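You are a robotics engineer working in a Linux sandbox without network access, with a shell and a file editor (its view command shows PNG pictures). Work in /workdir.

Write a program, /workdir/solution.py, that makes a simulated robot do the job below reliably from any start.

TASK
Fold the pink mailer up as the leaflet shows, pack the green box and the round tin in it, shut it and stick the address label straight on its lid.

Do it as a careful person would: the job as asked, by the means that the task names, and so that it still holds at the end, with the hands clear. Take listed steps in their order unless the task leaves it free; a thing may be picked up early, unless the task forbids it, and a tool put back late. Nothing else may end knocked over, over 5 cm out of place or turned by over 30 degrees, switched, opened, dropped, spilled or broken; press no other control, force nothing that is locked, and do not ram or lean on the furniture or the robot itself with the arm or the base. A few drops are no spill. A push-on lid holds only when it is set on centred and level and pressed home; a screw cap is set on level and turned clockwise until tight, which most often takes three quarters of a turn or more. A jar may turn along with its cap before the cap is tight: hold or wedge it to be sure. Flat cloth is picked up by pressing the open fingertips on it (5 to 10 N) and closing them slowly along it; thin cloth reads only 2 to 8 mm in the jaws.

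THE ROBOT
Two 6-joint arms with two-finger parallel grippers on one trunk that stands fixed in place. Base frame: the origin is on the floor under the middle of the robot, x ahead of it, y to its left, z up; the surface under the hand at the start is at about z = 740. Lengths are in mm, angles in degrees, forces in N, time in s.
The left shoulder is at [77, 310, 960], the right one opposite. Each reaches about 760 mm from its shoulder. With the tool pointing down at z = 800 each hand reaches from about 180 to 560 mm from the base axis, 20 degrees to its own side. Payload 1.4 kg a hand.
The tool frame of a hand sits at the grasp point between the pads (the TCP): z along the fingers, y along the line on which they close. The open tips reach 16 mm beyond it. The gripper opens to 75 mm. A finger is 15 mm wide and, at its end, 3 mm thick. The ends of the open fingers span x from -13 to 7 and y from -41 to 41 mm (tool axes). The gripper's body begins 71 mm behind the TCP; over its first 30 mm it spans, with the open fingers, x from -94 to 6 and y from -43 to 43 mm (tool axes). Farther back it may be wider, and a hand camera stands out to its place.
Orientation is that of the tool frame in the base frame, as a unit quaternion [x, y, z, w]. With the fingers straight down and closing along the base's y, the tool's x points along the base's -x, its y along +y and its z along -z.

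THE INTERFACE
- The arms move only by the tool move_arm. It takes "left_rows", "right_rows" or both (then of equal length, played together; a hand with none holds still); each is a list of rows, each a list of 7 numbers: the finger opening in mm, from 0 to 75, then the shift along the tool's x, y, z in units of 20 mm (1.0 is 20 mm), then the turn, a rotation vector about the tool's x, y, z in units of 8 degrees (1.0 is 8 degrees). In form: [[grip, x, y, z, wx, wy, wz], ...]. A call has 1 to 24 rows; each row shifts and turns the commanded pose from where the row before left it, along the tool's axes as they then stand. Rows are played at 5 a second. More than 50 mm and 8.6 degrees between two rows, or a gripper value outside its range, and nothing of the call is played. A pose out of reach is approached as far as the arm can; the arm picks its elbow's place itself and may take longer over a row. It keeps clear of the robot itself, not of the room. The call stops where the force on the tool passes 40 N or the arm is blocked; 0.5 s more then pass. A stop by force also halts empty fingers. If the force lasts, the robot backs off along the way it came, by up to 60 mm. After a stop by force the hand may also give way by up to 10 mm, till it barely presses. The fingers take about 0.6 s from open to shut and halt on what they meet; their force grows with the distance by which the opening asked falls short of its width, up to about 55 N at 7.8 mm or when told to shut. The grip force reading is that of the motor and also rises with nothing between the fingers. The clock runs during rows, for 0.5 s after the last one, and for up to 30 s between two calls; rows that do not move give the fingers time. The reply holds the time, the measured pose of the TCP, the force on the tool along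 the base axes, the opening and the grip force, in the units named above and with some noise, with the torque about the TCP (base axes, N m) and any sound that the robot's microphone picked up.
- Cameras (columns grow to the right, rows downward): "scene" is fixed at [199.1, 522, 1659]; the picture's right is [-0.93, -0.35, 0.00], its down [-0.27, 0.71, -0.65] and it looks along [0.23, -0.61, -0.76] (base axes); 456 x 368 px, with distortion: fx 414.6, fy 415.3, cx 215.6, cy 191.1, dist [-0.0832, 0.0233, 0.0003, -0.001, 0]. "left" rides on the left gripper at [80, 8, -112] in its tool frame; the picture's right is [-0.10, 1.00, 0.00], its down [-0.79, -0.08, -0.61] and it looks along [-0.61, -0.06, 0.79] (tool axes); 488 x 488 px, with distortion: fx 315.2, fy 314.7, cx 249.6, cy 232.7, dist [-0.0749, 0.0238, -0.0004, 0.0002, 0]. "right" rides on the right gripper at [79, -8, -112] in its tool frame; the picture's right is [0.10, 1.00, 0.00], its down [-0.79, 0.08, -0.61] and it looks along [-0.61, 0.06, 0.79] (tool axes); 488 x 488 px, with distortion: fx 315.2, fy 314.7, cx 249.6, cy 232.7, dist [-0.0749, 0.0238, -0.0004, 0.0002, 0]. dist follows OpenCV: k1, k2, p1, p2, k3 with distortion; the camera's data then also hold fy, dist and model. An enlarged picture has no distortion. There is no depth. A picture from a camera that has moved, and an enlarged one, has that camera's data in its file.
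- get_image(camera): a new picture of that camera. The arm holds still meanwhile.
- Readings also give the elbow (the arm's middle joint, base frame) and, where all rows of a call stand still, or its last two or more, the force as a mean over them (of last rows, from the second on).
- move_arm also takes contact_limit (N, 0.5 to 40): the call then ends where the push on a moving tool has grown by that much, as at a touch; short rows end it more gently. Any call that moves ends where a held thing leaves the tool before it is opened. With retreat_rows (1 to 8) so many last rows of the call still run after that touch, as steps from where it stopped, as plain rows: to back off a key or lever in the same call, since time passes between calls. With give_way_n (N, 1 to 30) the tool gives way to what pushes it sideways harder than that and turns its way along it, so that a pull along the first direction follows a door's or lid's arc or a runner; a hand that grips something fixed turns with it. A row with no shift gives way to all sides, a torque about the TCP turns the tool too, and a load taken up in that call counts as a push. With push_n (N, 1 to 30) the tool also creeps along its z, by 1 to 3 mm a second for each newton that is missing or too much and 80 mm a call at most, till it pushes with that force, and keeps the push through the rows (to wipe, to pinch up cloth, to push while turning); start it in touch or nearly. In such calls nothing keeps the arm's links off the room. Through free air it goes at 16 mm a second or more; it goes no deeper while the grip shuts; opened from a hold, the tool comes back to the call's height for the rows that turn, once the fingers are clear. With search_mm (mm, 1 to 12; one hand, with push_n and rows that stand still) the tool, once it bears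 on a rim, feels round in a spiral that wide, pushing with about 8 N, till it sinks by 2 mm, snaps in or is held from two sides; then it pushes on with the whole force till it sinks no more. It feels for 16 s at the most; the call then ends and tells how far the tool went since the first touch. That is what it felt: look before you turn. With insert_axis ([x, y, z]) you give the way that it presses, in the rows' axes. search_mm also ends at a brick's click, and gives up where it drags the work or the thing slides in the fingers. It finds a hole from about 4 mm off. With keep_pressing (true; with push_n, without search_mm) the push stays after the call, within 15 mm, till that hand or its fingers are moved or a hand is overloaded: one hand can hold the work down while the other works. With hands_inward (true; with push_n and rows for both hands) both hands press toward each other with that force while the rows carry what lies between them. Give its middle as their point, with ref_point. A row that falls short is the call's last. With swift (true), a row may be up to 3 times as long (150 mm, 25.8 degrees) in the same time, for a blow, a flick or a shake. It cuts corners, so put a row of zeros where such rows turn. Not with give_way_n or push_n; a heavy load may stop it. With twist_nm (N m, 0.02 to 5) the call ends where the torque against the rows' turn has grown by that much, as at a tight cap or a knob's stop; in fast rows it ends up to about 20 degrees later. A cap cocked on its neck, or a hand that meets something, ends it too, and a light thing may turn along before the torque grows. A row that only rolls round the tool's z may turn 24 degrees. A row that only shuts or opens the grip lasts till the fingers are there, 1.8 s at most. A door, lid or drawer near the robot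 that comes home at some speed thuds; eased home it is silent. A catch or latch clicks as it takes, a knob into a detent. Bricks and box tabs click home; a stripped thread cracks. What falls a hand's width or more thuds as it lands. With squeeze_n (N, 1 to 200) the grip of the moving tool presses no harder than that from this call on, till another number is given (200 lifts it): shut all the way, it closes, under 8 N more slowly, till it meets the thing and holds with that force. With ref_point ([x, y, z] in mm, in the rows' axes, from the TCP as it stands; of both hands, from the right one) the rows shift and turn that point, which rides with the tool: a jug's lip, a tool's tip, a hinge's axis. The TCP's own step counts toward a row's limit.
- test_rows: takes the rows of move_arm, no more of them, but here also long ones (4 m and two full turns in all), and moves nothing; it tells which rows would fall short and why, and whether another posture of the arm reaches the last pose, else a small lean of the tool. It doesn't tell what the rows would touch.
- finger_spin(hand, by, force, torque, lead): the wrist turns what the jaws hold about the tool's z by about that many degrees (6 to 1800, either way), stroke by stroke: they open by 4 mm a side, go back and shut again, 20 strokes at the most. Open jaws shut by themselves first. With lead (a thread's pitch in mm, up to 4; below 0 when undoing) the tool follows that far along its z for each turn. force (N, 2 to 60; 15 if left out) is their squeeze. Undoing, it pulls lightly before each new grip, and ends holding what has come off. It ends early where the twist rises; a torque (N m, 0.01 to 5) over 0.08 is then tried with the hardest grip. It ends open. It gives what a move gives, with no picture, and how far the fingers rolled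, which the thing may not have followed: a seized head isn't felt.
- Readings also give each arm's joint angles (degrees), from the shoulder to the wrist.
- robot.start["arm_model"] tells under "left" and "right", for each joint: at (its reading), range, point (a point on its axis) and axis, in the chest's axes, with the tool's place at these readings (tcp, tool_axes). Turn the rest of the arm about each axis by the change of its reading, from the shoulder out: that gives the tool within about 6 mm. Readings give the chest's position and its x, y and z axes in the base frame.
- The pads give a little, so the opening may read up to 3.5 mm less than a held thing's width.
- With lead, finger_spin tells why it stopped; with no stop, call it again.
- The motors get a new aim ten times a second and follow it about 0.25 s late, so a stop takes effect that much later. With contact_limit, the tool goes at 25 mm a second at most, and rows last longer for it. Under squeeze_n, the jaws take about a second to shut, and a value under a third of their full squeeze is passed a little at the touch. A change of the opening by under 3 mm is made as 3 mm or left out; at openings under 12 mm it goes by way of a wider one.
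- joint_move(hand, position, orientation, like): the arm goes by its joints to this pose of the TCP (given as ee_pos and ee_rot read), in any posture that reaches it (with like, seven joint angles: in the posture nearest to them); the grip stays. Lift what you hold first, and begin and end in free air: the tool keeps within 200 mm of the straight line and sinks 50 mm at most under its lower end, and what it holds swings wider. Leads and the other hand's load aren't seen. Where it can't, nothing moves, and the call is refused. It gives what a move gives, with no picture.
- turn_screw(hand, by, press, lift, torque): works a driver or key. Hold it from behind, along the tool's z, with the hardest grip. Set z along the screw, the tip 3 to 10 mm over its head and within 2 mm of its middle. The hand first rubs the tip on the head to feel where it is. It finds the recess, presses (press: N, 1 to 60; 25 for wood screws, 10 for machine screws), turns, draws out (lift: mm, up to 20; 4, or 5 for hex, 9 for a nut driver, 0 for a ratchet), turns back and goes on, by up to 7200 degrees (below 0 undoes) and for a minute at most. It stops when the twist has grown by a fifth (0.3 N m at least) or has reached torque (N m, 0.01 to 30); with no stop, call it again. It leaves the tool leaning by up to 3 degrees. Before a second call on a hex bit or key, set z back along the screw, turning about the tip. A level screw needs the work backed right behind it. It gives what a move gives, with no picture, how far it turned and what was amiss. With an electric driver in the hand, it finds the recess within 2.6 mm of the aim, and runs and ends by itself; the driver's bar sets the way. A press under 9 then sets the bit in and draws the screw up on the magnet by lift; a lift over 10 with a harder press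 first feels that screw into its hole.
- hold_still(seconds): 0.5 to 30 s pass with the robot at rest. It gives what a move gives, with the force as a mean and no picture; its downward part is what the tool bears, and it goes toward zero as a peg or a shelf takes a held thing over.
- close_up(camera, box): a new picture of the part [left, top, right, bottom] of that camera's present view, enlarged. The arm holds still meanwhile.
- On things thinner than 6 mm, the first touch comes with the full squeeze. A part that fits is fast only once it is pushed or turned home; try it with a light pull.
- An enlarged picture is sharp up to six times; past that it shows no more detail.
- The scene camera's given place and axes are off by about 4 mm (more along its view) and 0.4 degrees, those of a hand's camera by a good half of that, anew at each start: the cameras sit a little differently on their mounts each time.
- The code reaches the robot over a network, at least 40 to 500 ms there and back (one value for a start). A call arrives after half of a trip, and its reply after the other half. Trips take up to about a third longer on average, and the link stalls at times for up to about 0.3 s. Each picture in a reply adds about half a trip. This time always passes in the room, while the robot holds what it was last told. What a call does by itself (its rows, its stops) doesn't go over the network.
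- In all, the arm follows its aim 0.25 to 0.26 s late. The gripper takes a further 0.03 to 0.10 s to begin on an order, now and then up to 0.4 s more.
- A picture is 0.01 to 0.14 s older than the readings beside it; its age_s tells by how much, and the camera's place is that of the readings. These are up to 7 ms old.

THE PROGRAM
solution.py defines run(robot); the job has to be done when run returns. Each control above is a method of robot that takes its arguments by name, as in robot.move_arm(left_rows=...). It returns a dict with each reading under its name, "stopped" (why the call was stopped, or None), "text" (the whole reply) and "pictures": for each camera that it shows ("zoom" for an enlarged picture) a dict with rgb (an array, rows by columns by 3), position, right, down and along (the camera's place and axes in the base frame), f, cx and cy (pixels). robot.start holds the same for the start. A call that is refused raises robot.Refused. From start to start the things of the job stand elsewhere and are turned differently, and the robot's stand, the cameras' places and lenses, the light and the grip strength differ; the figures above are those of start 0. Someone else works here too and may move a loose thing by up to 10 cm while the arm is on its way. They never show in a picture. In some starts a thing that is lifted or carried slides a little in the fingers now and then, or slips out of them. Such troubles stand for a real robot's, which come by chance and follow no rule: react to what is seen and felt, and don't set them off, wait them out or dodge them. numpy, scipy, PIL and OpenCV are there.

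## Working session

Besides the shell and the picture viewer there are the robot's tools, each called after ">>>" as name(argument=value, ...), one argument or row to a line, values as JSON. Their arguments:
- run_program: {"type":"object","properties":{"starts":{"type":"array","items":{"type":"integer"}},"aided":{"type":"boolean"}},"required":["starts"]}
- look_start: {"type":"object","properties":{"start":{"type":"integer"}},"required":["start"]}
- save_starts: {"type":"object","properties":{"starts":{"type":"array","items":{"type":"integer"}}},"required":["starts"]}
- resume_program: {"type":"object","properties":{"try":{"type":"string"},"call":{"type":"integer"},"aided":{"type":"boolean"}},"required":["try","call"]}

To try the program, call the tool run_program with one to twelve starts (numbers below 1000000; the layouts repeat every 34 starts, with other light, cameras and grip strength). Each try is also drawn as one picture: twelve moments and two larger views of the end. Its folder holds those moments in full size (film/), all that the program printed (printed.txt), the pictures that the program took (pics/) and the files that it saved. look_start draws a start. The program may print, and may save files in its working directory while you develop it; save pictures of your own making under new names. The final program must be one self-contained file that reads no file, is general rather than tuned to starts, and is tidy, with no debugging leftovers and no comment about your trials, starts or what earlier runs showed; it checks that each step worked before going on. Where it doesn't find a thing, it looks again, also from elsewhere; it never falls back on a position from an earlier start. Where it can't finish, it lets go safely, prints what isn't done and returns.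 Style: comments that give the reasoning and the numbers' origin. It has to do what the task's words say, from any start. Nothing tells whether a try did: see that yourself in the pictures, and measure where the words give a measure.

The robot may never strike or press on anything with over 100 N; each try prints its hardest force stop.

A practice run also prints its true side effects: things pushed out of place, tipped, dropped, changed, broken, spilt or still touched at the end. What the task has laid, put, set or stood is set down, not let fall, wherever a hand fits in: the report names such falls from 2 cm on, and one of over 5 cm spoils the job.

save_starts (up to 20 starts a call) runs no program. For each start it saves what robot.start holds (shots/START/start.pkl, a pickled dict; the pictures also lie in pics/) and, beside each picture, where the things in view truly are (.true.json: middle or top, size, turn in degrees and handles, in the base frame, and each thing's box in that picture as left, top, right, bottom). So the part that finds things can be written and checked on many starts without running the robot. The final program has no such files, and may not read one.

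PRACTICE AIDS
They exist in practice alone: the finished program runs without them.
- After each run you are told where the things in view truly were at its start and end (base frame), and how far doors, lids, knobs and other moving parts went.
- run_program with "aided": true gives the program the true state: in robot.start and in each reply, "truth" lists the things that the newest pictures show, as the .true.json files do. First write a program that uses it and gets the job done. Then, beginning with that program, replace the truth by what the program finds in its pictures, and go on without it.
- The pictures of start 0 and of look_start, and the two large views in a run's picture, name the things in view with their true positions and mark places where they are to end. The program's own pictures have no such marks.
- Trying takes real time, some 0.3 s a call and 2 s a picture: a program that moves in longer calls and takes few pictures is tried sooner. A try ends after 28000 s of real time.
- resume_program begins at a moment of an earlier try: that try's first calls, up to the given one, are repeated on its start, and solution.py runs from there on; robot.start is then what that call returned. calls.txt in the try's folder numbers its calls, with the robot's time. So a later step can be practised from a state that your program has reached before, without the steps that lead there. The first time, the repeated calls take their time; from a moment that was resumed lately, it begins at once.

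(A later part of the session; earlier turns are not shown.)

```bash
cd /workdir; cat src/k_job.py
```

```text
# ---------------------------------------------------------------------------- the job

def overbent(back):
    return on_lid(back, 0, press=4, bend=np.interp(back, [70, 140], [180, 340]))


def at_ease(angle):
    """The lid held at this angle with its own crease giving 20 degrees: then nothing pushes the base along."""
    return on_lid(angle - 20, 0, angle)


def back_needs(side, back):
    down, leaning = pinch(20, 3)
    holds = [on_base("back", 18)] + ([down.off(0, 0, 45), down, leaning[-1]] if back < 10 else [])
    work = [under_lid(max(back, 12), 0, 142, 14), under_lid(max(back, 12)), under_lid(max(back, 45)), on_lid(79, 0, 85)]
    return [(OTHER[side], at) for at in holds] + [(side, at) for at in work]


def overbend_needs(side, angle):
    return [(OTHER[side], on_base("lid", 14))] + [(side, at) for at in (at_ease(angle), overbent(100), overbent(140))]


def pressing_front(force):
    at = before_front(136, 0)
    return touch(at.tip - at.grip / 2 * at.R[:, 1], at.R, at.grip, -1, force * along(-65))


def front_needs(side):
    holds = [on_lid(62, 0).off(0, 0, 36), on_lid(62, 0), on_base("front", 22)]
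    work = [before_front(30, 0).off(-28, 0, 0, out=out) for out in (50, 0)] + [pressing_front(28)]
    return [(OTHER[side], at) for at in holds] + [(side, at) for at in work]


def ear_needs(side, mailer):
    work = [at for ear in ("back ear", "front ear") for at in way_behind(ear, mailer, 0)[1:] + [behind_flap(ear, mailer, 140, 2)]]
    return [(OTHER[side], on_front(0, 5))] + [(side, at) for at in work]


ROLLED = {"outer": 90, "top": 82, "inner": 97, "back ear": 89, "front ear": 89, "front": 88, "back": 89}
UNDER_FLAP = under_side(11, 121, 24, 48, 56, pitch=15)


def beside_lid(back, lid):
    """The way in from the side to the leaning lid."""
    astride = on_lid(back, 60, lid).but(R=held(90, 45, -2)).off(8, 0, 0)
    return [astride.off(0, 80, 25), astride]


def side_needs(side, mailer):
    work = [UNDER_FLAP.off(0, 38, 4), UNDER_FLAP, on_side(28, 70, 0, 4), on_side(90, 0, 0, -3, 21), ROLL_UP[1], ROLL_UP[-1], ROLL_IN[3], on_roll(21, 0, 12)]
    holds = [on_front(0, 5)] + (beside_lid(68, 68) + [on_lid(92, 0, press=7)] if mailer.folds["back"] < 82 else [])
    return [(OTHER[side], at) for at in holds] + [(side, at) for at in work]


def in_box(name, z, grip, pitch):
    """The green box goes in across the middle and is pushed back; the tin goes in before it."""
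    return At((2, 0, z), held(90, pitch, 6), grip) if name == "green box" else At((-18, 0, z), held(180, pitch), grip)


def pack_needs():
    return [("left", in_box(name, z, 60, pitch)) for name, pitch in zip(LOOSE, (0, 20)) for z in (5, 100)]


def on_top(u, v, z=0.0, press=0.0, grip=26):
    return At((u, v, LID_TOP + z), held(90, 6), grip, (0, 0, -press))


def over_lid(depth, z, grip, lean=60):
    """The hand that holds the label; where the label first touches, it slides some 6 mm on."""
    return at_label(depth - 5, LID_TOP + z, grip, lean)


LID_TOP = 58.5
TUCK_PITCH = {"left": 30, "right": 15}  # the left hand only holds the tuck, and reaches farther when tipped


def shut_needs():
    wings = way_behind("wing", None, 0)[1:] + [behind_flap("wing", None, 152, 3)]
    right = [on_tuck(74, 0, 6, 1), SHUTTING[0][-1], SHUTTING[2][-1], SHUTTING[-1][-1], over_lid(12, 3, 0), over_lid(-24, 16, 12)]
    both = [(side, at) for side in SIDES for at in wings + [on_tuck(0, 0, 6, pitch=TUCK_PITCH[side])]]
    return both + [("right", at) for at in right] + [("left", on_top(18, 0, press=8))]


class Job(Planner):
    TRIES = 4

    def __init__(self, robot):
        super().__init__(robot)
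        self.holds = dict.fromkeys(SIDES)
        self.worked, self.locked = set(), set()  # creases bent since the last look, and those that can move no more
        self.packed, self.rubbed, self.view = set(), False, None

    def at(self, side, at):
        return at.into(side, self.mailer.origin, self.mailer.yaw)

    def move(self, side, way, speed=120, **options):
        """Plays a way that is given for the left hand in the mailer's axes."""
        self.go(side, [self.at(side, at) for at in way], speed, **options)

    def reach(self, side, way, speed=120, **options):
        """Like move, but from wherever the hand is."""
        self.travel(side, self.at(side, way[0]))
        self.move(side, way[1:], speed, **options)

    def fold(self, side, name):
        return self.mailer.folds[name if name in PANELS else f"{side} {name}"]

    def expect(self, side, folds, locked=False):
        folds = {name if name in PANELS else f"{side} {name}": angle for name, angle in folds.items()}
        self.mailer = self.mailer.folded(folds)
        (self.locked if locked else self.worked).update(folds)

    def measure(self, views):
        """A crease that no hand has worked on needs stronger evidence for a change than one just bent."""
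        fixed = self.locked | {"base"} | ({"front"} & set(self.holds.values()))
        gains = {name: 6 if name in self.worked else 20 for name in PANELS if name not in fixed}
        hanging = "lid" in self.holds.values() and self.mailer.folds["back"] < 82
        return recognise(views, self.mailer, 6 if hanging else 0.5, gains)

    def look(self, side, az=125):
        """Finds the mailer and its folds anew; if the picture does not bear them out, also from elsewhere."""
        views = []
        for az, pitch, distance in ((az, 15, 400), (az + (45 if az < 140 else -45), 8, 440), (110, 25, 480)):
            self.face(side, self.mailer.at(20, 0, 30), az, pitch, distance=distance)
            views.append(self.hands.view(side))
            state = self.measure(views)
            if state.support > 0.65:
                break
        if state.support < 0.4:
            raise Failed("the mailer cannot be made out")
        self.mailer, self.worked, self.view = state.placed(*state.place), set(), views[-1]
        return self.view

    # ------------------------------------------------------------------------ holding

    def grasp(self, side, squeeze=200):
        """Shuts the jaws, which takes its time under a limited squeeze. Gives the width of what they hold."""
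        for _ in range(4):
            self.go(side, [self.hands.goal[side].but(grip=0)] * 4, squeeze_n=squeeze)
            if self.hands.reply[side + "_grip_force"] > min(squeeze / 2, 20) or self.hands.width(side) < 0.5:
                break
        return self.hands.width(side)

    def let_go(self, side):
        if self.holds[side]:
            here = self.hands.goal[side]
            wide = here.grip if here.grip > 20 else 36
            leaving = [here.off(0, 0, 10, out=20, grip=wide), here.off(0, 0, 15, out=80, grip=wide)]
            if self.holds[side] == "tuck":
                leaving = [here.off(*self.mailer.R @ [0, 62 * SIGN[side], 18], grip=wide)]
            self.go(side, [here.off(), here.off(grip=wide)] + leaving, squeeze_n=200)
            self.holds[side] = None

    def hold_base(self, side, at):
        self.let_go(side)
        self.reach(side, [at.off(0, 0, 25, out=50), at.off(0, 0, 14)])
        self.holds[side] = "base"
        self.move(side, [at.off(0, 0, -1), at], 40)

    def hold_front(self, side):
        if self.holds[side] != "front":
            self.let_go(side)
            angle = min(self.fold(side, "front"), 90) - 2
            self.reach(side, [on_front(30, 0, angle).off(out=75), on_front(30, 0, angle)])
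            self.holds[side] = "front"
            self.move(side, [on_front(20, 0, angle), on_front(0, 0, angle), on_front(0, 5), on_front(0, 5)], squeeze_n=200)
            self.expect(side, {"front": 88})
            if not 0.8 < self.hands.width(side) < 5:
                raise Failed("the front wall is not in the jaws")

    def hold_lid(self, side):
        """Takes the lid from the side, and draws it nearly upright."""
        self.let_go(side)
        back = min(self.fold(side, "back"), 84)
        self.reach(side, beside_lid(back, back + self.fold(side, "lid")))
        self.holds[side] = "lid"
        self.move(side, [on_lid(min(back + 6, 90), 30).but(R=held(90, 45, -6))] + [on_lid(min(back + 14, 90), 0)] * 2, squeeze_n=200)
        if not 0.8 < self.hands.width(side) < 5:
            raise Failed("the lid is not in the jaws")

    def hold_tuck(self, side):
        if self.holds[side] != "tuck":
            self.let_go(side)
            holding = on_tuck(0, 0, 6, pitch=TUCK_PITCH[side])
            astride = At((self.mailer.spot("tuck", 251, 26) - self.mailer.origin) @ self.mailer.R, holding.R, 40)
            self.reach(side, [astride.off(0, 62, 14), astride])
            self.holds[side] = "tuck"
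            self.move(side, [astride.but(grip=0)] * 3 + [holding], squeeze_n=200)
            self.expect(side, {"lid": 90 - self.fold(side, "back"), "tuck": 0})
            if not 0.8 < self.hands.width(side) < 5:
                raise Failed("the tuck flap is not in the jaws")

    def stand_by(self, side):
        """Takes a hand out of the other one's way."""
        self.let_go(side)
        if SIGN[side] * (self.hands.goal[side].tip - self.mailer.origin) @ self.mailer.R[:, 1] < 190:
            self.face(side, self.mailer.at(0, SIGN[side] * 160, 0), 120, 15)

    # ------------------------------------------------------------------------ making room

    def find(self, name):
        """Looks at a thing from near by, and all round the bench if it is not where it was seen last."""
        side, last = "right" if name == "label" else "left", self.bench.blocks.get(name)
        targets = [vec(x, SIGN[side] * y, TABLE) for x, y in ((470, 260), (600, 200), (330, 300), (560, 380), (450, 100), (380, 450))]
        targets = ([last.centre] if last else []) + targets
        for _ in range(10):
            if not targets:
                break
            target = targets.pop(0)
            self.face(side, target, 170, 12, distance=330)
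            view = self.hands.view(side)
            block = spot(view, colour_masks(view, self.table[side]), name)
            if block and block.misfit < 1.5:
                self.bench.note(name, block)
                if norm(block.centre - target) < 40:
                    return block
                targets.insert(0, block.centre)
        raise Failed(f"the {name} is nowhere to be seen")

    def slide(self, name, room):
        if any(self.holds.values()):
            self.recover()
        self.stand_by("right")
        block = self.find(name)
        at, shift = self.best_slide(name, room)
        self.travel("left", at.off(0, 0, 40))
        self.go("left", [at.off(0, 0, 10)])
        self.go("left", [at.off(), at], 40)
        # The soft arm trails by about a centimetre under the thing's friction.
        shift = shift + 8 * unit(shift)
        self.go("left", [at.but(tip=at.tip + shift)], 70)
        here = self.hands.pose("left")[0]
        self.go("left", [at.but(tip=here).off(0, 0, 8), at.but(tip=here).off(0, 0, 50)])
        block.centre[:2] = here[:2]
        return self.find(name)

    def choose(self, options, first=None):
        """Of several ways to do a piece of work, {hand: needs}, the best one and the place for it;
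        `first` tells what each needs where the mailer is now. Loose things in the way are slid aside."""
        def best(skip):
            plans = [(side, *self.best_place(needs, skip)) for side, needs in options.items()]
            return min([(cost + self.cost_here(first[side] if first else [], skip), side, place) for side, place, cost in plans])

        for _ in range(3):
            cost, side, place = best(())
            if cost < 40:
                break
            freed, other, there = best(LOOSE)
            if freed > cost - 25:
                break
            room = self.room(there, options[other])
            self.slide(min((name for name in LOOSE if name in self.bench.blocks), key=lambda name: self.bench.blocks[name].gap(room)), room)
        return side, place

    def lay_out(self):
        """Gives the hand that is to lift the lid. If neither can where the blank lies, it is dragged.
        The fingertips slip on it a little, so that may take several goes."""
        for _ in range(4):
            options = {side: back_needs(side, self.fold(side, "back")) for side in SIDES}
            cost, side = min((self.cost_here(needs), side) for side, needs in options.items())
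            if cost < 45:
                break
            hold = on_base("back", 10)
            side, place = self.choose(options, {side: [(OTHER[side], hold)] for side in SIDES})
            if norm(place - self.mailer.place) > 1:
                holder = OTHER[side]
                self.stand_by(side)
                self.hold_base(holder, hold)
                start, goal = self.at(holder, hold), hold.into(holder, *level(place))
                drag = 2 * unit(goal.tip - start.tip)
                self.go(holder, [start.but(push=start.push + drag)])
                self.haul(holder, goal.but(push=goal.push + drag), 60, 5)
                self.mailer = self.mailer.placed(*(0.85 * place + 0.15 * self.mailer.place))
                self.let_go(holder)
                self.look(holder)
        return side

    def shift(self, side, hold, place):
        """Moves the mailer, which the hand holds in this way, just clear of the table. Tells whether it did."""
        if norm(place - self.mailer.place) < 1:
            return False
        self.move(side, [hold.off(0, 0, 2)])
        self.mailer = self.mailer.placed(*place)
        self.move(side, [hold.off(0, 0, 2)] * 3, 80)
        return True

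    def carry(self, side, needs):
        """The hand takes the front wall, and carries the mailer to where the work can be done."""
        place = self.choose({side: needs})[1]
        self.stand_by(OTHER[side])
        self.hold_front(side)
        if self.shift(side, on_front(0), place):
            self.move(side, [on_front(0, 5)])

    # ------------------------------------------------------------------------ folding

    def pinch_up(self, side):
        """The bite holds only if the outer fingertip stands right on the table, so the hand's tilt is varied."""
        for tilt in (1.5, 3, 0, 4.5):
            down, leaning = pinch(20, tilt)
            self.reach(side, [down.off(0, 0, 45), down.off(0, 0, 28)], squeeze_n=200)
            self.move(side, [down.off(0, 0, 14)], 40)
            self.holds[side] = "edge"
            self.move(side, [down.off(0, 0, 2), down], 40)
            self.move(side, [down.but(grip=grip) for grip in (68, 62, 62)])
            self.move(side, leaning, 40)
            self.peek()
            if self.hands.reply[side + "_grip_force"] > 2:
                return
            self.let_go(side)
            self.look(side, 110)
        raise Failed("the blank's edge slips out of the jaws")

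    def lift_lid(self, side, angle):
        """One hand gets a finger under the lid, raises it to this angle, and takes hold of it."""
        holder, start = OTHER[side], min(max(self.fold(side, "back"), 12), angle - 12)
< truncated lines 319-425 >
...= None
        self.expect(side, {flap: 85})

    def fold_ears(self, side):
        self.carry(OTHER[side], ear_needs(side, self.mailer))
        self.look(side)
        for ear, most in (("back ear", 145), ("front ear", 140)):
            if self.fold(side, ear) < 70:
                self.sweep(side, ear, most, 2, 6)
                self.look(side)

    def bend_side(self, side):
        """Lifts the side flap and bends the two creases of the wall's top."""
        holder = OTHER[side]
        self.carry(holder, side_needs(side, self.mailer))
        self.look(side, 160)
        if self.fold(side, "outer") < 25:
            # With the mailer lifted, a finger fits under the flap.
            held_down = self.hands.goal[holder]
            self.reach(side, [UNDER_FLAP.off(0, 38, 74), UNDER_FLAP.off(0, 38, 4)])
            self.go(holder, [held_down.off(0, 0, 33)])
            self.holds[side] = "edge"
            self.move(side, [UNDER_FLAP], 60)
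            self.go(holder, [held_down.off(), held_down], 50)
            self.move(side, [under_side(outer, 121, 24, 46, 44, 1.5) for outer in (20, 32, 44)] + [under_side(45, WALL, -4, 45, 40, 1.5)], 80)
            outer = 45
        else:
            outer = min(self.fold(side, "outer"), 70)
            self.reach(side, [on_side(outer, 0, 44).off(out=85), on_side(outer, 0, 36)], 80)
            self.holds[side] = "edge"
        self.move(side, [on_side(outer, 0, 14, -1)])
        if not 0.8 < self.grasp(side, 30) < 5:
            raise Failed("the side flap is not in the jaws")
        self.move(side, [on_side(38, 30, 0, 3), on_side(28, 70, 0, 4), on_side(50, 40, 0, -1), on_side(70, 20, 0, -2, 21), on_side(90, 0, 0, -3, 21)], 70)
        self.move(side, [on_side(70, 15, 0), on_side(50, 28, 0), on_side(50, 28, 30), on_side(50, 28, 30).off(out=75)], squeeze_n=200)
        self.holds[side] = None
        self.expect(side, {"outer": 46, "top": 30})
        self.look(side, 160)

    def roll_side(self, side):
        holder = OTHER[side]
        self.carry(holder, side_needs(side, self.mailer))
        # The back ear goes into the wall only with the back wall upright; the first wall then keeps it so.
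        if self.fold(side, "back") < 82:
            self.let_go(holder)
            self.look(holder)
            self.hold_lid(holder)
            self.move(holder, [on_lid(92, 0, press=7)], 50)
            self.expect(side, {"back": 90, "lid": 0})
        self.look(side, 160)
        self.reach(side, ROLL_UP, 80)
        self.holds[side], self.hands.heard = "wall", ""
        self.move(side, ROLL_IN[:4], 50)
        self.move(side, ROLL_IN[4:] + [on_roll(16, 0)] * 2, squeeze_n=50)
        latched = self.seat_tabs(side)
        self.move(side, [on_roll(21, 26), on_roll(90, 26).off(-6, 0, 0)], squeeze_n=200)
        self.holds[side] = None
        if latched:
            self.expect(side, ROLLED, locked=True)
        else:
            self.expect(side, {"outer": 68, "top": 54, "inner": 70, "back ear": 90, "front ear": 90})
        self.let_go(holder)
        self.look(side, 160)

    def seat_tabs(self, side):
        """A light grip slides down both walls, which are 9.4 mm thick together, and takes the inner
        one's tabs home. Tells whether they clicked."""
        for grip in (8.0, 7.2, 8.8):
            self.move(side, [on_roll(18, 22), on_roll(28, 22)], squeeze_n=200)
            self.move(side, [on_roll(28, opening) for opening in (17, 13, grip, grip)])
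            for at in (on_roll(21, grip, 13), on_roll(21, grip, 22), on_roll(16, 14, 5)):
                if "click" not in self.hands.heard:
                    self.move(side, [at] * 2, 30)
            if "click" in self.hands.heard:
                return True
        return False

    # ------------------------------------------------------------------------ packing and shutting

    def bring(self, needs):
        """Carries the made-up mailer to where the work can be done, unless it stands there."""
        if norm(self.best_place(needs)[0] - self.mailer.place) > 1:
            self.carry("right", needs)
        self.stand_by("right")

    def inside(self, name):
        """Looks whether a thing lies in the mailer: a third of its top must show over the base.
        The tin's bright lid mirrors the pink walls, so it is told by brightness."""
        view = self.look("left", 100)
        pixels = view.project(grid(np.arange(-46, 47, 2), np.arange(-70, 59, 2), [20]) @ self.mailer.R.T + self.mailer.origin)
        green = pick(colour_masks(view, self.table["left"])["green box"], pixels) > 0
        light = pick(view.rgb[..., 1], pixels)
        shown = green if name == "green box" else light > 1.4 * np.median(light[~green])
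        return 4 * shown.sum() > np.prod(THINGS[name][0][:2]) / 3

    def gone(self, block):
        """A last look before the fingers go down: does bare table show where the thing was?"""
        view = self.hands.view("left")
        top = block.centre + (grid([-0.3, 0, 0.3], [-0.25, 0, 0.25], [0.5]) * block.size) @ rz(block.yaw).T
        return pick(colour_masks(view, self.table["left"])["bare"], view.project(top)).mean() > 0.3

    def pick_up(self, name):
        """Gives the pitch with which the hand holds the thing."""
        block = self.find(name)
        for _ in range(2):
            if self.best_grip(name)[2] > 45:
                block = self.slide(name, self.outline(self.mailer.place))
        grip, pitch, _ = self.best_grip(name)
        self.travel("left", grip.off(0, 0, 70))
        if self.gone(block):
            raise Failed(f"the {name} has been moved")
        self.go("left", [grip.off(0, 0, 26), grip], 80)
        self.holds["left"] = name
        if not 36 < self.grasp("left", 15) < 47:
            raise Failed(f"the {name} is not in the jaws")
        self.go("left", [grip.off(0, 0, 70, grip=0)])
        self.load["left"] = balls((np.outer([-0.5, 0, 0.5], rz(block.yaw)[:, 0]) * (block.size[0] - block.size[1]) + 5 * UP) @ grip.R + TIP * UP, 24)
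        del self.bench.blocks[name]
        return pitch

    def put_in(self, name, pitch):
        self.travel("left", self.at("left", in_box(name, 100, 0, pitch)))
        if self.hands.width("left") < 36:
            raise Failed(f"the {name} slipped out")
        self.move("left", [in_box(name, 30, 0, pitch), in_box(name, 7, 0, pitch)], 80)
        self.load["left"] = np.zeros((0, 4))
        self.move("left", [in_box(name, 7, 56, pitch)] * 3 + [in_box(name, 32, 56, pitch)], squeeze_n=200)
        if name == "green box":
            stick = At((-28, 0, 10), held(90), 0)
            self.move("left", [in_box(name, 32, 0, pitch), stick.off(0, 0, 22), stick])
            self.move("left", [At((3, 0, 10), held(90, 0, 8), 0, (1.5, 0, 0))], 60)
            self.move("left", [stick.off(18, 0, 2), stick.off(18, 0, 90)])
        else:
            self.move("left", [in_box(name, 100, 56, pitch)])
        self.holds["left"] = None

    def pack(self, name):
        self.bring(pack_needs())
        if not self.inside(name):
            self.put_in(name, self.pick_up(name))
            if not self.inside(name):
                raise Failed(f"the {name} does not show in the mailer")
        self.packed.add(name)

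    def fold_wing(self, side):
        holder = OTHER[side]
        if self.holds[holder] != "tuck":
            if max(self.fold(each, "wing") for each in SIDES) < 60:
                self.bring(shut_needs())
            self.stand_by(side)
            self.look(holder)
            self.hold_tuck(holder)
        self.look(side)
        self.sweep(side, "wing", 152, 3, 4)
        self.look(side)

    def bend_tuck(self):
        self.stand_by("left")
        self.hold_tuck("right")
        self.move("right", [on_tuck(tuck, 0, 6, min(tuck / 16, 1)) for tuck in (8, 16, 30, 45, 60, 74)], 60)
        self.hands.wait(4)
        self.move("right", [on_tuck(60, 0, 3, 0.5), on_tuck(45, 0), on_tuck(45, 30), on_tuck(45, 30).off(out=40)], 80)
        self.holds["right"] = None
        self.expect("right", {"tuck": 43})
        self.look("right", 110)

    def shut(self):
        self.stand_by("left")
        lid, tuck = self.fold("right", "lid") + self.fold("right", "back") - 90, self.fold("right", "tuck")
        self.reach("right", [over_ridge(lid, tuck, 5, 60).off(0, 0, 30), over_ridge(lid, tuck, 2, 60).off(0, 0, 4)], 80)
        self.holds["right"] = "ridge"
        for way in SHUTTING:
            self.move("right", way, 40)
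        self.hands.wait(3)
        self.move("right", [SHUTTING[-1][-1].off(0, 0, z) for z in (0, 25, 70)], 60)
        self.holds["right"] = None
        self.expect("right", {"lid": 90, "tuck": 90, "left wing": 90, "right wing": 90})
        self.look("right", 110)

    def lay_label(self):
        self.stand_by("left")
        label = self.find("label")

        def at_feeder(depth, z, grip, lean):
            return at_label(depth, z, grip, lean).into("right", label.centre, label.yaw)

        # The flatter the hand lies the less it bends the label, but the nearer its wrist comes to the stand.
        lean = min((60, 52, 45, 40), key=lambda lean: self.strain("right", at_feeder(-22, 2, 30, lean), ("label", "feeder")) - lean / 2)
        self.travel("right", at_feeder(-24, 25, 30, lean))
        self.go("right", [at_feeder(-22, 2, 30, lean), at_feeder(12, 2, 30, lean)], 60)
        self.go("right", [at_feeder(12, 3, grip, lean) for grip in (15, 0, 0)], squeeze_n=200)
        self.go("right", [at_feeder(8, 25, 0, lean), at_feeder(-5, 70, 0, lean)], 50)
        self.reach("right", [over_lid(12, 85, 0), over_lid(25, 50, 0)], 50)
        self.peek("held")
        self.move("right", [over_lid(24, 38, 0)], 50)
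        self.move("right", [over_lid(17, 22, 0), over_lid(13, 8, 0), over_lid(12, 3, 0)], 40)
        # The glue holds on to the lower finger, so the other hand keeps the label down while that one leaves.
        other = self.hands.spheres("right")

        def cost(at):
            at, arm = self.at("left", at), self.hands.arm["left"]
            return self.strain("left", at) + shortfall(sphere_gap(arm_at(arm.real(arm.solve(at.tip, at.R)), at.grip), other), 35) ** 2 / 4

        press = min((on_top(14, 0, press=8).but(R=held(*pose)) for pose in grid([90, 110], [6, 25, 35], [0, -10])), key=cost)
        self.reach("left", [press.off(0, 50, 80), press.off(0, 0, 25)])
        self.move("left", [press.off(), press], 40)
        self.move("right", [over_lid(15, 8, 12)] * 3, 40)
        self.move("right", [over_lid(4, 9, 12), over_lid(-8, 10, 12), over_lid(-24, 16, 12)], 30)
        self.move("left", [press.off(), press.off(0, 0, 30), press.off(0, 90, 90)])
        self.move("right", [over_lid(-30, 45, 12, 55)])
        self.stand_by("right")
        self.look("left", 100)

    def label_on_lid(self):
        """Where the last look shows the label on the lid, as (u, v, skew); None if it does not."""
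        spots = grid(np.arange(-50, 51, 2), np.arange(-74, 75, 2), [LID_TOP])
        pixels = self.view.project(spots @ self.mailer.R.T + self.mailer.origin)
        white = (pick(~self.view.pink & ~self.view.dark, pixels) > 0).astype(np.uint8).reshape(51, -1)
        white = cv2.morphologyEx(white, cv2.MORPH_OPEN, np.ones((5, 5))).ravel() > 0
        if 4 * white.sum() > 2400:  # half of the label
            middle, _, skew = cv2.minAreaRect(spots[white, :2].astype(np.float32))
            return vec(*middle, wrap(skew, 90))

    def rub_label(self):
        self.stand_by("right")
        u, v, skew = self.label_on_lid()
        self.travel("left", self.at("left", on_top(u + 18, v, 40)))
        for w in v + vec(0, 19, -19):
            self.move("left", [on_top(u + 18, w, 12), on_top(u + 22, w), on_top(u + 22, w, press=4), on_top(u - 22, w, press=4),
                               on_top(u - 22, w), on_top(u - 22, w, 12)], 60)
        self.move("left", [on_top(u - 10, v, 70)])
        self.look("left", 100)
        self.rubbed = self.label_on_lid() is not None

    # ------------------------------------------------------------------------ all of it

    def look_round(self):
        sights = self.learn_arms()[0]
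        views = [view for view, _ in sights]
        self.table = {side: table_colour([view for view in views if view.side == side]) for side in SIDES}
        for side in SIDES:
            for x, y, az, pitch in ((560, 250, 165, 22), (430, 330, 180, 5)):
                self.face(side, vec(x, SIGN[side] * y, TABLE), az, pitch, distance=400)
                views.append(self.hands.view(side))
        masks = [colour_masks(view, self.table[view.side]) for view in views]
        things = {}
        for name in THINGS:
            found = [block for block in (spot(view, mask, name) for view, mask in zip(views, masks)) if block]
            if found:
                things[name] = min(found, key=lambda block: block.misfit + block.range / 300)
        self.bench = survey(views, masks, self.mailer, things)

    def insist(self, what, done, attempt, *args):
        """Tries a step until the pictures show it done."""
        for _ in range(self.TRIES):
            if done():
                return
            try:
                attempt(*args)
            except Failed as why:
                print(f"{what}: {why}")
                self.recover()
        if not done():
            raise Failed(what)

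    def recover(self):
        for side in SIDES:
            with suppress(Failed):
                self.let_go(side)
            self.holds[side], self.load[side] = None, np.zeros((0, 4))
        self.worked = set(PANELS)
        self.stand_by("right")
        self.look("left")

    def steps(self):
        fold = self.fold
        yield "raising the back wall", lambda: fold("left", "back") > 55, self.raise_back
        yield "raising the front wall", lambda: fold("left", "front") > 78, self.raise_front
        for side in SIDES:
            yield f"folding the {side} ears in", lambda: min(fold(side, "back ear"), fold(side, "front ear")) >= 70, self.fold_ears, side
        for side in SIDES[::-1]:
            yield f"bending the {side} flap", lambda: fold(side, "outer") > 30 and fold(side, "top") + fold(side, "inner") > 12, self.bend_side, side
            yield f"rolling the {side} wall", lambda: f"{side} inner" in self.locked, self.roll_side, side
        for name in LOOSE:
            yield f"packing the {name}", lambda: name in self.packed, self.pack, name
        for side in SIDES[::-1]:
            yield f"folding the {side} wing in", lambda: fold(side, "wing") > 82, self.fold_wing, side
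        yield "bending the tuck flap", lambda: fold("right", "tuck") > 35, self.bend_tuck
        yield "shutting the lid", lambda: fold("right", "back") + fold("right", "lid") > 174, self.shut
        yield "laying the label on", lambda: self.label_on_lid() is not None, self.lay_label
        yield "rubbing the label down", lambda: self.rubbed, self.rub_label
```

```bash
cd /workdir; sed -n 316,428p src/k_job.py
```

```text
    def lift_lid(self, side, angle):
        """One hand gets a finger under the lid, raises it to this angle, and takes hold of it."""
        holder, start = OTHER[side], min(max(self.fold(side, "back"), 12), angle - 12)
        beside = under_lid(start, 0, 142, 14)
        self.reach(side, [beside.off(0, 10, 50), beside])
        if self.fold(side, "back") < 10:
            self.pinch_up(holder)
        self.holds[side] = "lid"
        self.move(side, [beside, under_lid(start, 0, 100, 12), under_lid(start, 0, 60, 8)], 80)
        if self.holds[holder]:
            self.go(holder, [self.hands.goal[holder].but(grip=66)] * 2)
        self.hold_base(holder, on_base("back", 18))
        self.peek()
        self.move(side, [under_lid(back) for back in np.r_[np.arange(start, angle - 9, 4), angle - 8]], 60)
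        self.peek()
        holding = on_lid(angle - 6, 0, angle, bend=150)
        self.move(side, [holding.off(-10, 0, 0, grip=20)] + [holding] * 3, 60)
        if not 0.8 < self.hands.width(side) < 5:
            raise Failed("the lid is not in the jaws")

    def raise_back(self):
        side = self.lay_out()
        holder = OTHER[side]
        self.let_go(holder)
        self.look(holder, 110)
        # The lower the lid is taken, the farther it stays from the holder's wrist.
        angle = next((angle for angle in (70, 78) if self.cost_here([(side, on_lid(angle - 6, 0, angle)), (side, at_ease(angle))]) < 35), 85)
        self.lift_lid(side, angle)
        self.move(side, [at_ease(angle)], 60)
        self.expect(side, {"back": angle - 20, "lid": 20})
        self.stand_by(holder)
        place = self.choose({side: overbend_needs(side, angle)})[1]
        if not self.holds[side]:
            return
        if self.shift(side, at_ease(angle).off(0, 0, 3), place):
            self.look(holder)
        self.peek()
        self.hold_base(holder, on_base("lid", 14))
        self.move(side, [overbent(back) for back in np.r_[np.arange(angle, 135, 10), 140]], 80)
        self.hands.wait(12)
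        self.peek()
        resting = on_lid(76, 0, max(angle, 78))
        self.move(side, [on_lid(back, 0, press=2, bend=4 * (back - 70)) for back in (125, 110, 95)] + [resting], 80)
        self.move(side, [resting.but(grip=50)] * 2 + [resting.off(0, 80, 25, grip=50)])
        self.holds[side] = None
        self.let_go(holder)
        self.expect(side, {"back": 72, "lid": 0})
        self.look(side, 110)

    def raise_front(self):
        back, lid, front = (self.mailer.folds[name] for name in ("back", "lid", "front"))
        side, place = self.choose({side: front_needs(side) for side in SIDES},
                                  {side: [(OTHER[side], at) for at in beside_lid(back, back + lid)] for side in SIDES})
        holder, start = OTHER[side], max(front, 30)
        self.stand_by(side)
        self.hold_lid(holder)
        # Hanging by its lid, the mailer sags till the back crease is at 72 degrees or less. Held 3 degrees
        # nose up and lifted, it lets a finger in under the front wall.
        hang = min(back - 4, 72) - 3
        level_hold = on_lid(hang + 2, 0, hang + lid)
        lifted = level_hold.off(0, 0, max(41 - 57.5 * sind(front), 3))
        self.move(holder, [on_lid(82, 0).off(0, 0, 15)], 80)
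        self.mailer = self.mailer.placed(*place)
        self.move(holder, [lifted] * 2, 80)
        self.peek()
        under = before_front(start, 0, 1).off(np.interp(start, [30, 55], [4, 0]), 0, 3)
        clear = under.off(-np.interp(start, [30, 55], [32, 7]), 0, 2)
        self.reach(side, [clear.off(out=50), clear, under], 80)
        self.holds[side] = "edge"
        self.move(holder, [level_hold, level_hold.but(grip=50)], 60)
        self.peek()
        self.mailer = self.mailer.placed(*self.mailer.at(7, 0, 0)[:2], self.mailer.yaw)  # it slides a little down the finger
        self.hold_base(holder, on_base("front", 22))
        self.peek()

        def against(angle):
            return before_front(angle, np.interp(angle, [30, 50, 90, 135], [2.5, 4, 5, 6]))

        self.move(side, [against(angle) for angle in np.arange(start, 134, 5)] + [against(136)], 60)
        self.peek()
        # At 135 degrees the crease jams, and yields by some 10 more under a force that varies. Bent
        # farther than that, the wall would press its ears back against the side flaps.
        jammed = self.hands.pose(side)[0][2]
        for force in (10, 14, 18, 21, 24, 28):
            self.move(side, [pressing_front(force)] * 2)
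            self.peek()
            if jammed - self.hands.pose(side)[0][2] > 6:
                break
        self.hands.wait(10)
        self.peek()
        leaving = [before_front(angle, 0) for angle in (95, 80, 70)]
        self.move(side, [against(angle) for angle in (136, 125, 110)] + leaving + [leaving[-1].off(0, 0, 50)], 60)
        self.holds[side] = None
        self.expect(side, {"front": 85})
        self.let_go(holder)
        self.look(side, 150)

    def sweep(self, side, flap, most, force, seconds):
        """Sweeps an ear or a wing inward with the shut fingers."""
        start = self.fold(side, flap)
        way = way_behind(flap, self.mailer, start)
        self.reach(side, way[:2])
        self.holds[side] = "edge"
        self.move(side, way[2:], 70)
        angles = [start + 2] + [angle for angle in np.linspace(15, most, 9) if angle > start + 6]
        self.move(side, [behind_flap(flap, self.mailer, angle, np.interp(angle - start, [0, 30, 135], [0.5, 0.8 * force, force])) for angle in angles], 60)
        self.hands.wait(seconds)
        leaving = [behind_flap(flap, self.mailer, angle) for angle in (120, 100, 80, 65)]
        self.move(side, leaving + [leaving[-1].off(0, 45, 25), leaving[-1].off(0, 60, 35 if flap == "wing" else 75)], 80)
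        self.holds[side] = None
        self.expect(side, {flap: 85})

    def fold_ears(self, side):
```

```bash
cd /workdir; cat src/a_core.py src/b_shape.py src/e_hands.py
```

```text
import re
from contextlib import suppress

import cv2
import numpy as np
from scipy.ndimage import distance_transform_edt, map_coordinates
from scipy.optimize import least_squares
from scipy.spatial import cKDTree
from scipy.spatial.transform import Rotation

SIDES = ("left", "right")
SIGN = {"left": 1, "right": -1}
OTHER = {"left": "right", "right": "left"}
UP = np.array([0.0, 0.0, 1.0])
TABLE = 740.0
TIP = 16.0  # the fingertips reach this far beyond the TCP


class Failed(Exception):
    """A step that cannot be finished; the text says why."""


# ---------------------------------------------------------------------------- geometry
# All of it works on single values and on stacks of them. Angles are in degrees.

def vec(*x):
    return np.array(x, float)


def norm(v):
    return np.linalg.norm(v, axis=-1)


def unit(v):
    return v / np.maximum(norm(v), 1e-9)[..., None]


def cross(a, b):
    a, b = np.asarray(a, float), np.asarray(b, float)
    return a[..., [1, 2, 0]] * b[..., [2, 0, 1]] - a[..., [2, 0, 1]] * b[..., [1, 2, 0]]


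def apply(R, v):
    return (R @ np.asarray(v, float)[..., None])[..., 0]


def inverse(R):
    return np.swapaxes(R, -1, -2)


def sind(a):
    return np.sin(np.radians(a))


def cosd(a):
    return np.cos(np.radians(a))


def atand(y, x):
    return np.degrees(np.arctan2(y, x))


def wrap(a, period=360):
    return (a + period / 2) % period - period / 2


def turn(rotvec):
    """Rotation matrix of a rotation vector."""
    w = np.radians(np.asarray(rotvec, float))
    a = norm(w)[..., None, None] / np.pi
    K = cross(np.eye(3), w[..., None, :])
    return np.eye(3) + np.sinc(a) * K + 0.5 * np.sinc(a / 2) ** 2 * (K @ K)


def turn_of(R):
    return Rotation.from_matrix(R).as_rotvec(degrees=True)


def rx(a):
    return turn(np.multiply.outer(a, [1, 0, 0]))


def ry(a):
    return turn(np.multiply.outer(a, [0, 1, 0]))


def rz(a):
    return turn(np.multiply.outer(a, UP))


def held(az, pitch=0.0, lean=0.0):
    """A hand's orientation: fingers down with the camera's side facing the bearing az, then its top
    tipped by pitch towards that side, and the whole leant by lean towards az + 90."""
    return rz(az) @ rx(-lean) @ ry(pitch) @ np.diag([1.0, -1.0, -1.0])


def grid(*axes):
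    return np.stack(np.meshgrid(*axes, indexing="ij"), -1).reshape(-1, len(axes)).astype(float)


# ---------------------------------------------------------------------------- the arms

class Arm:
    """One arm's kinematics: as the motors read it, and as it truly stands."""

    USED = [0, 1, 3, 4, 5, 6]  # the third of the seven listed joints does not move
    # The errors that calibration finds, with the spread expected of each: joint zeros (degrees),
    # sag (degrees per N m of gravity), play towards the side that gravity pulls to (degrees),
    # the mount's tilt and shift, and the camera's turn and shift on the gripper.
    SPREAD = np.r_[[1.5] * 3, [3.5] * 3, 0.01, 0.06, 0.1, 0.15, 0.15, 0.01, [0.03] * 3, [0.1] * 3,
                   0.4, 0.5, 0.1, [10.0] * 3, [0.25] * 3, [2.0] * 3]
    USUAL = np.r_[[0.0] * 6, 0.0, 0.03, 0.05, 0.25, 0.2, 0.0, [0.0] * 3, [0.1] * 3,
                  0.0, -0.7, 0.0, [0.0] * 9]
    STIFFNESS = vec(80, 80, 80, 10, 10, 10)  # N m per radian, from the joints' lag under a push

    def __init__(self, start, side):
        model, chest = start["arm_model"][side], np.array(start["chest position"], float)
        self.at = np.array(model["at"])[self.USED]
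        self.range = np.array(model["range"])[self.USED]
        self.points = np.array(model["point"])[self.USED] + chest
        self.axes = unit(np.array(model["axis"])[self.USED])
        self.tcp = np.array(model["tcp"]) + chest
        self.tool = Rotation.from_matrix(np.array(model["tool_axes"]).T).as_matrix()
        self.errors = self.USUAL.copy()
        # With the upper arm upright and the rest pointing ahead, the links' sizes can be read off.
        p, R, P, A = self.chain(vec(0, 0, 90, 0, 90, 0))
        wrist = vec(P[4, 0], P[4, 1], P[5, 2])
        self.wrist = R.T @ (wrist - p)
        self.shoulder = P[1, 0] - P[0, 0], P[1, 2]
        self.links = norm(P[2] - P[1]), norm(P[3] - P[2]), wrist[0] - P[3, 0]
        self.bend = atand(P[3, 2] - P[2, 2], P[3, 0] - P[2, 0])
        self.sense = np.sign([A[0, 2], A[4, 2], A[5, 0]])

    def chain(self, q):
        """TCP, tool axes, and each joint's point and axis at the joint readings q."""
        steps = turn(self.axes * (q - self.at)[..., None])
        R, t, points, axes = np.eye(3), np.zeros(q.shape[:-1] + (3,)), [], []
        for k, (point, axis) in enumerate(zip(self.points, self.axes)):
            points.append(R @ point + t)
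            R = R @ steps[..., k, :, :]
            axes.append(R @ axis)
            t = points[-1] - R @ point
        return R @ self.tcp + t, R @ self.tool, np.stack(points, -2), np.stack(axes, -2)

    def real(self, q, errors=None):
        """Like chain, with the calibrated errors. The links' masses are rough; calibration scales them."""
        e = self.errors if errors is None else errors
        p, R, P, A = self.chain(q)
        middles = np.concatenate([(P[..., :4, :] + P[..., 1:5, :]) / 2, P[..., 5:, :],
                                  (p + R @ vec(-38, 0, -100))[..., None, :]], -2)
        borne = np.triu(np.ones((6, 6))) * 9.81e-3 * vec(0, 1.3, 1.0, 0.45, 0.4, 0.7)
        load = (A * cross(borne @ middles - P * borne.sum(1)[:, None], -UP)).sum(-1)
        p, R, P, A = self.chain(q + e[:6] + e[6:12] * load + e[12:18] * np.tanh(load / 0.05))
        Q = turn(e[18:21])
        t = self.points[0] + e[21:24] - Q @ self.points[0]
        return p @ Q.T + t, Q @ R, P @ Q.T + t, A @ Q.T

    def camera(self, q, mount, errors=None):
        """The true place and axes of the hand's camera, from its given ones in the tool's axes."""
        e = self.errors if errors is None else errors
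        p, R = self.real(q, e)[:2]
        return p + apply(R, mount[0] + e[27:30]), R @ turn(e[24:27]) @ mount[1]

    def ideal(self, p, R):
        """Joint angles of the faultless arm, elbow up. A pose too far off gets an overstretched elbow."""
        upper, fore, hand = self.links
        wrist = p + R @ self.wrist - self.points[0] * [1, 1, 0]
        bearing = atand(wrist[..., 1], wrist[..., 0])
        L = rz(-bearing) @ R
        pitch, yaw = atand(L[..., 0, 2], L[..., 2, 2]) % 360, np.degrees(np.arcsin(L[..., 1, 2].clip(-1, 1)))
        x = apply(rz(-yaw) @ ry(90 - pitch), L[..., 0])
        out = norm(wrist[..., :2]) - hand * sind(pitch) - self.shoulder[0]
        up = wrist[..., 2] - hand * cosd(pitch) - self.shoulder[1]
        cosine = (out ** 2 + up ** 2 - upper ** 2 - fore ** 2) / (2 * upper * fore)
        elbow = np.degrees(np.arccos(cosine.clip(-1, 1)))
        lift = atand(out, up) - atand(fore * sind(elbow), upper + fore * cosd(elbow))
        elbow = elbow + self.bend
        return np.stack([self.sense[0] * bearing, lift, elbow - 100 * (cosine - 1).clip(0),
                         wrap(pitch - lift - elbow), 90 + self.sense[1] * yaw,
                         self.sense[2] * atand(x[..., 1], -x[..., 2])], -1)

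    def solve(self, tip, R, rounds=4):
        """Joint readings at which the fingertips truly have this pose."""
        q = wanted = self.ideal(tip - TIP * R[..., 2], R)
        for _ in range(rounds):
            q = q + wrap(wanted - self.ideal(*self.real(q)[:2])).clip(-12, 12)
        return np.where(wanted[..., 2:3] < self.bend + 8, wanted, q)

    def lead(self, q, push, twist=(0, 0, 0)):
        """The joints are springs: for a force at the fingertips the command must run ahead this far."""
        p, R, P, A = self.chain(q)
        torque = apply(cross(A, (p + TIP * R[..., 2])[..., None, :] - P), push) + apply(A, twist)
        return np.degrees(torque / 1000 / self.STIFFNESS)

    def allowed(self, q):
        """The nearest joint angles that the arm can take."""
        return q.clip(np.maximum(self.range[:, 0] + 0.5, [-360, -360, self.bend + 6, -360, -360, -360]), self.range[:, 1] - 0.5)

    def nearest(self, q, tip):
        """Where a joint would pass its stop, the fingertips keep their place and give up their bearing."""
        for _ in range(4):
            q = self.allowed(q)
            p, R, P, A = self.real(q)
            p = p + TIP * R[..., 2]
            free = (self.allowed(q + 0.1) > q) & (self.allowed(q - 0.1) < q)
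            J = np.radians(cross(A, p[..., None, :] - P)) * free[..., None]
            q = q + apply(J @ np.linalg.inv(inverse(J) @ J + np.eye(3)), tip - p).clip(-6, 6)
        return self.allowed(q)

    def margin(self, q):
        """Degrees left to the nearest joint stop; a nearly straight elbow counts as one."""
        stops = np.minimum(q - self.range[:, 0], self.range[:, 1] - q).min(-1)
        return np.minimum(stops, (q[..., 2] - self.bend - 12) / 2)


def hand_spheres(opening):
    """The gripper as spheres (x, y, z, radius) in tool axes, from its given size and its outline."""
    out = []
    for z, back, thick in ((12, -7, 3), (4, -14, 4), (-6, -23, 5.5), (-18, -33, 8), (-30, -44, 12),
                           (-43, -58, 17), (-57, -90, 23)):
        r = max(thick / 2, 2.5)
        for x in np.linspace(6 - r, back + r, int((6 - back) / max(1.6 * r, 9)) + 1):
            out += [(x, s * (opening + thick) / 2, z, r) for s in (-1, 1)]
    out += [(x, y, -77, 11) for x in np.linspace(-84, -4, 5) for y in np.linspace(-33, 33, 4)]
    out += [(-44, 0, z, 30) for z in (-105, -130, -155, -180)] + [(-84, 0, -97, 15)]
    out += [(x, 0, -122, 7) for x in (0, 15, 30, 45, 60)] + [(88, 0, -120, 17)]
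    return np.array(out, float)


SHUT, SPREADING = hand_spheres(0), hand_spheres(1) - hand_spheres(0)


def hand_at(p, R, opening):
    spheres = SHUT + np.multiply.outer(opening, SPREADING)
    centres = spheres[..., :3] @ inverse(R) + p[..., None, :]
    return np.concatenate([centres, np.broadcast_to(SHUT[:, 3:], centres.shape[:-1] + (1,))], -1)


def links_at(p, R, P, A):
    """Spheres of the wrist's motors, the forearm, the elbow and the upper arm, from what Arm.chain gives."""
    elbow, knuckle, axis = P[..., 2, :], P[..., 3, :], A[..., 3, :]
    wrist = p + R @ vec(-44, 0, -167)
    out, ridge = unit(P[..., 4, :] - wrist), unit(cross(knuckle - elbow, axis))
    spheres = [(wrist + out * d, 34) for d in (50, 68)] + [(knuckle + axis * d, 34) for d in (-12, 12)]
    spheres += [((wrist + out * 55) * (1 - f) + (knuckle + out * 25) * f, 26) for f in (0.5, 0.9)]
    spheres += [((elbow + ridge * 45) * (1 - f) + knuckle * f, 36) for f in np.linspace(0.1, 0.85, 6)]
    spheres += [(elbow * (1 - f) + P[..., 1, :] * f, 48) for f in np.linspace(-0.15, 1, 6)]
    return np.stack([np.concatenate([c, np.full(c.shape[:-1] + (1,), r)], -1) for c, r in spheres], -2)


def arm_at(chain, opening):
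    return np.concatenate([hand_at(chain[0], chain[1], opening), links_at(*chain)], -2)


def sphere_gap(a, b):
    squares = (a[..., :3] ** 2).sum(-1)[..., None] + (b[..., :3] ** 2).sum(-1)[..., None, :] - 2 * a[..., :3] @ inverse(b[..., :3])
    return (np.sqrt(squares.clip(0)) - a[..., :, None, 3] - b[..., None, :, 3]).min((-1, -2))


def corner_gap(beyond, spheres):
    """Least gap of spheres whose middles lie so far beyond each face of a square-edged body."""
    return (norm(np.maximum(beyond, 0)) + np.minimum(beyond.max(-1), 0) - spheres[..., 3]).min(-1)


def body_gap(spheres):
    """An arm's gap to where the robot refuses to go, as test_rows reports it: the stand (x < 155 and
    z < 852), the post on its axis, and 10 mm round the arm's own shoulder."""
    return np.min([corner_gap(spheres[..., :-2, [0, 2]] - [155, 852], spheres[..., :-2, :]),
                   (norm(spheres[..., :2]) - spheres[..., 3]).min(-1),
                   sphere_gap(spheres[..., :-14, :], spheres[..., -3:, :]) - 10], 0)


class Block:
    """A level box: its middle, the bearing of its first side, and its size."""

    def __init__(self, centre, yaw, size):
        self.centre, self.yaw, self.size = np.array(centre, float), yaw, np.array(size, float)

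    def at(self, *offset):
        return self.centre + rz(self.yaw) @ offset

    def gap(self, spheres):
        return corner_gap(np.abs((spheres[..., :3] - self.centre) @ rz(self.yaw)) - self.size / 2, spheres)


# ---------------------------------------------------------------------------- moving

class At:
    """A point of a hand's way: the middle between the fingertips, the tool's axes, the opening, and
    the force (N) and torque (N mm) that the fingertips are to exert there."""

    def __init__(self, tip, R, grip, push=(0, 0, 0), twist=(0, 0, 0)):
        self.tip, self.R, self.grip = np.array(tip, float), R, grip
        self.push, self.twist = np.array(push, float), np.array(twist, float)

    def but(self, **changes):
        return At(**vars(self) | changes)

    def off(self, *shift, out=0.0, grip=None):
        """Without force, shifted, and drawn back along the fingers by `out`."""
        return At(self.tip + (shift or 0) - out * self.R[:, 2], self.R, self.grip if grip is None else grip)

    def into(self, side, origin, yaw):
        """A point of a left hand's way in a thing's own axes, as this hand's in the base frame."""
        mirror = np.diag([1, SIGN[side], 1])
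        M = rz(yaw) @ mirror
        return At(origin + M @ self.tip, M @ self.R @ mirror, self.grip, M @ self.push, SIGN[side] * M @ self.twist)

    def towards(self, goal, share):
        a, b = vars(self), vars(goal)
        return At(R=self.R @ turn(share * turn_of(self.R.T @ goal.R)), **{k: a[k] + share * (b[k] - a[k]) for k in a if k != "R"})


def stack(way, name):
    return np.array([getattr(at, name) for at in way], float)


class Track:
    """One row for each way point, with the joint angles to command there."""

    def __init__(self, arm, way, rests=None):
        if rests is None:
            rests = arm.nearest(arm.solve(stack(way, "tip"), stack(way, "R")), stack(way, "tip"))
        self.way, self.aims = way, arm.allowed(rests + arm.lead(rests, stack(way, "push"), stack(way, "twist")))


class Hands:
    """Moves both hands and takes their pictures, in true (calibrated) coordinates."""

    FRICTION = vec(0.12, 0.38, 0.35, 0.25, 0.2, 0.17)  # degrees by which each joint trails when it moves

    def __init__(self, robot):
        self.robot, self.reply, self.heard = robot, robot.start, ""
        self.arm = {side: Arm(robot.start, side) for side in SIDES}
        self.goal = {side: At(*self.pose(side), self.width(side)) for side in SIDES}
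        # The last command is the wished joint angles, plus friction's lag on the side `slack` (-1 to 1)
        # to which each joint last moved, plus a trim for what the joints are found to be off besides.
        self.aim, self.wish, self.slack, self.trim = ({side: np.zeros(6) for side in SIDES} for _ in range(4))
        self.adrift = set()
        for side in SIDES:
            self.anchor(side)

    def joints(self, side):
        return np.array(self.reply[side + "_joint angles"])[Arm.USED]

    def pose(self, side, q=None):
        p, R = self.arm[side].real(self.joints(side) if q is None else q)[:2]
        return p + TIP * R[:, 2], R

    def width(self, side):
        return float(self.reply[side + "_width"])

    def spheres(self, side):
        return arm_at(self.arm[side].real(self.joints(side)), self.width(side))

    def halted(self, side):
        """After a stop the command is the pose that was measured then, a few millimetres from this one."""
        self.aim[side] = self.wish[side] = self.joints(side)
        self.goal[side] = At(*self.pose(side), self.goal[side].grip)
        self.adrift.add(side)

    def anchor(self, side):
        """Rows are steps from the last command. In free air, a joint move makes that known exactly."""
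        self.halted(side)
        p, R = self.arm[side].chain(self.aim[side])[:2]
        with suppress(self.robot.Refused):
            self.reply = self.robot.joint_move(hand=side, position=p.tolist(), like=np.insert(self.aim[side], 2, 0).tolist(),
                                               orientation=Rotation.from_matrix(R).as_quat().tolist())
            self.adrift.remove(side)

    def commands(self, side, wishes):
        slacks = []
        for step in np.diff(np.vstack([self.wish[side], wishes]), axis=0):
            self.slack[side] = (self.slack[side] + step / 0.15).clip(-1, 1)
            slacks.append(self.slack[side])
        return self.arm[side].allowed(wishes + self.trim[side] + self.FRICTION * slacks)

    def retrim(self, side):
        """For a hand that has come to rest in free air: the next move makes up for what it is off."""
        miss = self.wish[side] - self.joints(side)
        self.trim[side] = (self.trim[side] + 0.5 * miss * (np.abs(self.slack[side]) == 1)).clip(-1.5, 1.5)
        self.wish[side] = self.joints(side)

    def track(self, side, way, speed):
        """Straight lines through the way points. A newton moves the command by up to 7 mm, so a
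        change of force is spread over several rows too."""
        rows, here = [], self.goal[side]
        for goal in way:
            n = int(np.ceil(max(norm(goal.tip - here.tip) / (0.2 * speed), norm(turn_of(here.R.T @ goal.R)) / 7,
                                norm(goal.push - here.push) / 2.5, 1) - 1e-3))
            rows += [here.towards(goal, (k + 1) / n) for k in range(n)]
            here = goal
        return Track(self.arm[side], rows)

    def play(self, tracks, **options):
        """Plays tracks for one hand or both together. Gives the number of rows that are left when
        the robot stops early, and why it did."""
        length = max(len(track.way) for track in tracks.values())
        for first in range(0, length, 24):
            rows, numbers, aims = {}, {}, {}
            for side, track in tracks.items():
                k = numbers[side] = np.arange(first, min(first + 24, length)).clip(0, len(track.way) - 1)
                aims[side] = self.commands(side, track.aims[k])
                p, R = self.arm[side].chain(np.vstack([self.aim[side], aims[side]]))[:2]
                back = inverse(R[:-1])
                rows[side + "_rows"] = np.c_[stack(track.way, "grip")[k].clip(0, 75), apply(back, np.diff(p, axis=0)) / 20,
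                                             turn_of(back @ R[1:]) / 8]
            steps = np.vstack(list(rows.values()))
            if norm(steps[:, 1:4]).max() > 2.45 or norm(steps[:, 4:]).max() > 1.06:
                options = options | {"swift": True}
            try:
                self.reply = self.robot.move_arm(**{name: r.tolist() for name, r in rows.items()}, **options)
            except self.robot.Refused as why:
                return length - first, str(why)
            self.heard += "".join(re.findall(r"heard:.*", self.reply["text"]))
            for side, k in numbers.items():
                self.aim[side], self.wish[side], self.goal[side] = aims[side][-1], tracks[side].aims[k[-1]], tracks[side].way[k[-1]]
            stop = re.search(r"(?:stopped in|out of reach).*?row (\d+).*", self.reply["text"])
            if stop or self.reply["stopped"]:
                why = stop[0] if stop else self.reply["stopped"]
                for side in SIDES:
                    self.halted(side)
                return length - first - (int(stop[1]) - 1 if stop else 0), why
        return 0, None

    def wait(self, seconds):
        self.reply = self.robot.hold_still(seconds=seconds)

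    def view(self, camera):
        """A new picture; a hand's camera gets its calibrated place."""
        view = View(self.robot.get_image(camera=camera)["pictures"][camera], np.vstack([self.spheres(side) for side in SIDES]))
        if camera in SIDES:
            view.side, view.joints = camera, self.joints(camera)
            p, R = self.arm[camera].chain(view.joints)[:2]
            view.mount = R.T @ (view.eye - p), R.T @ view.R
            view.eye, view.R = self.arm[camera].camera(view.joints, view.mount)
        return view
```

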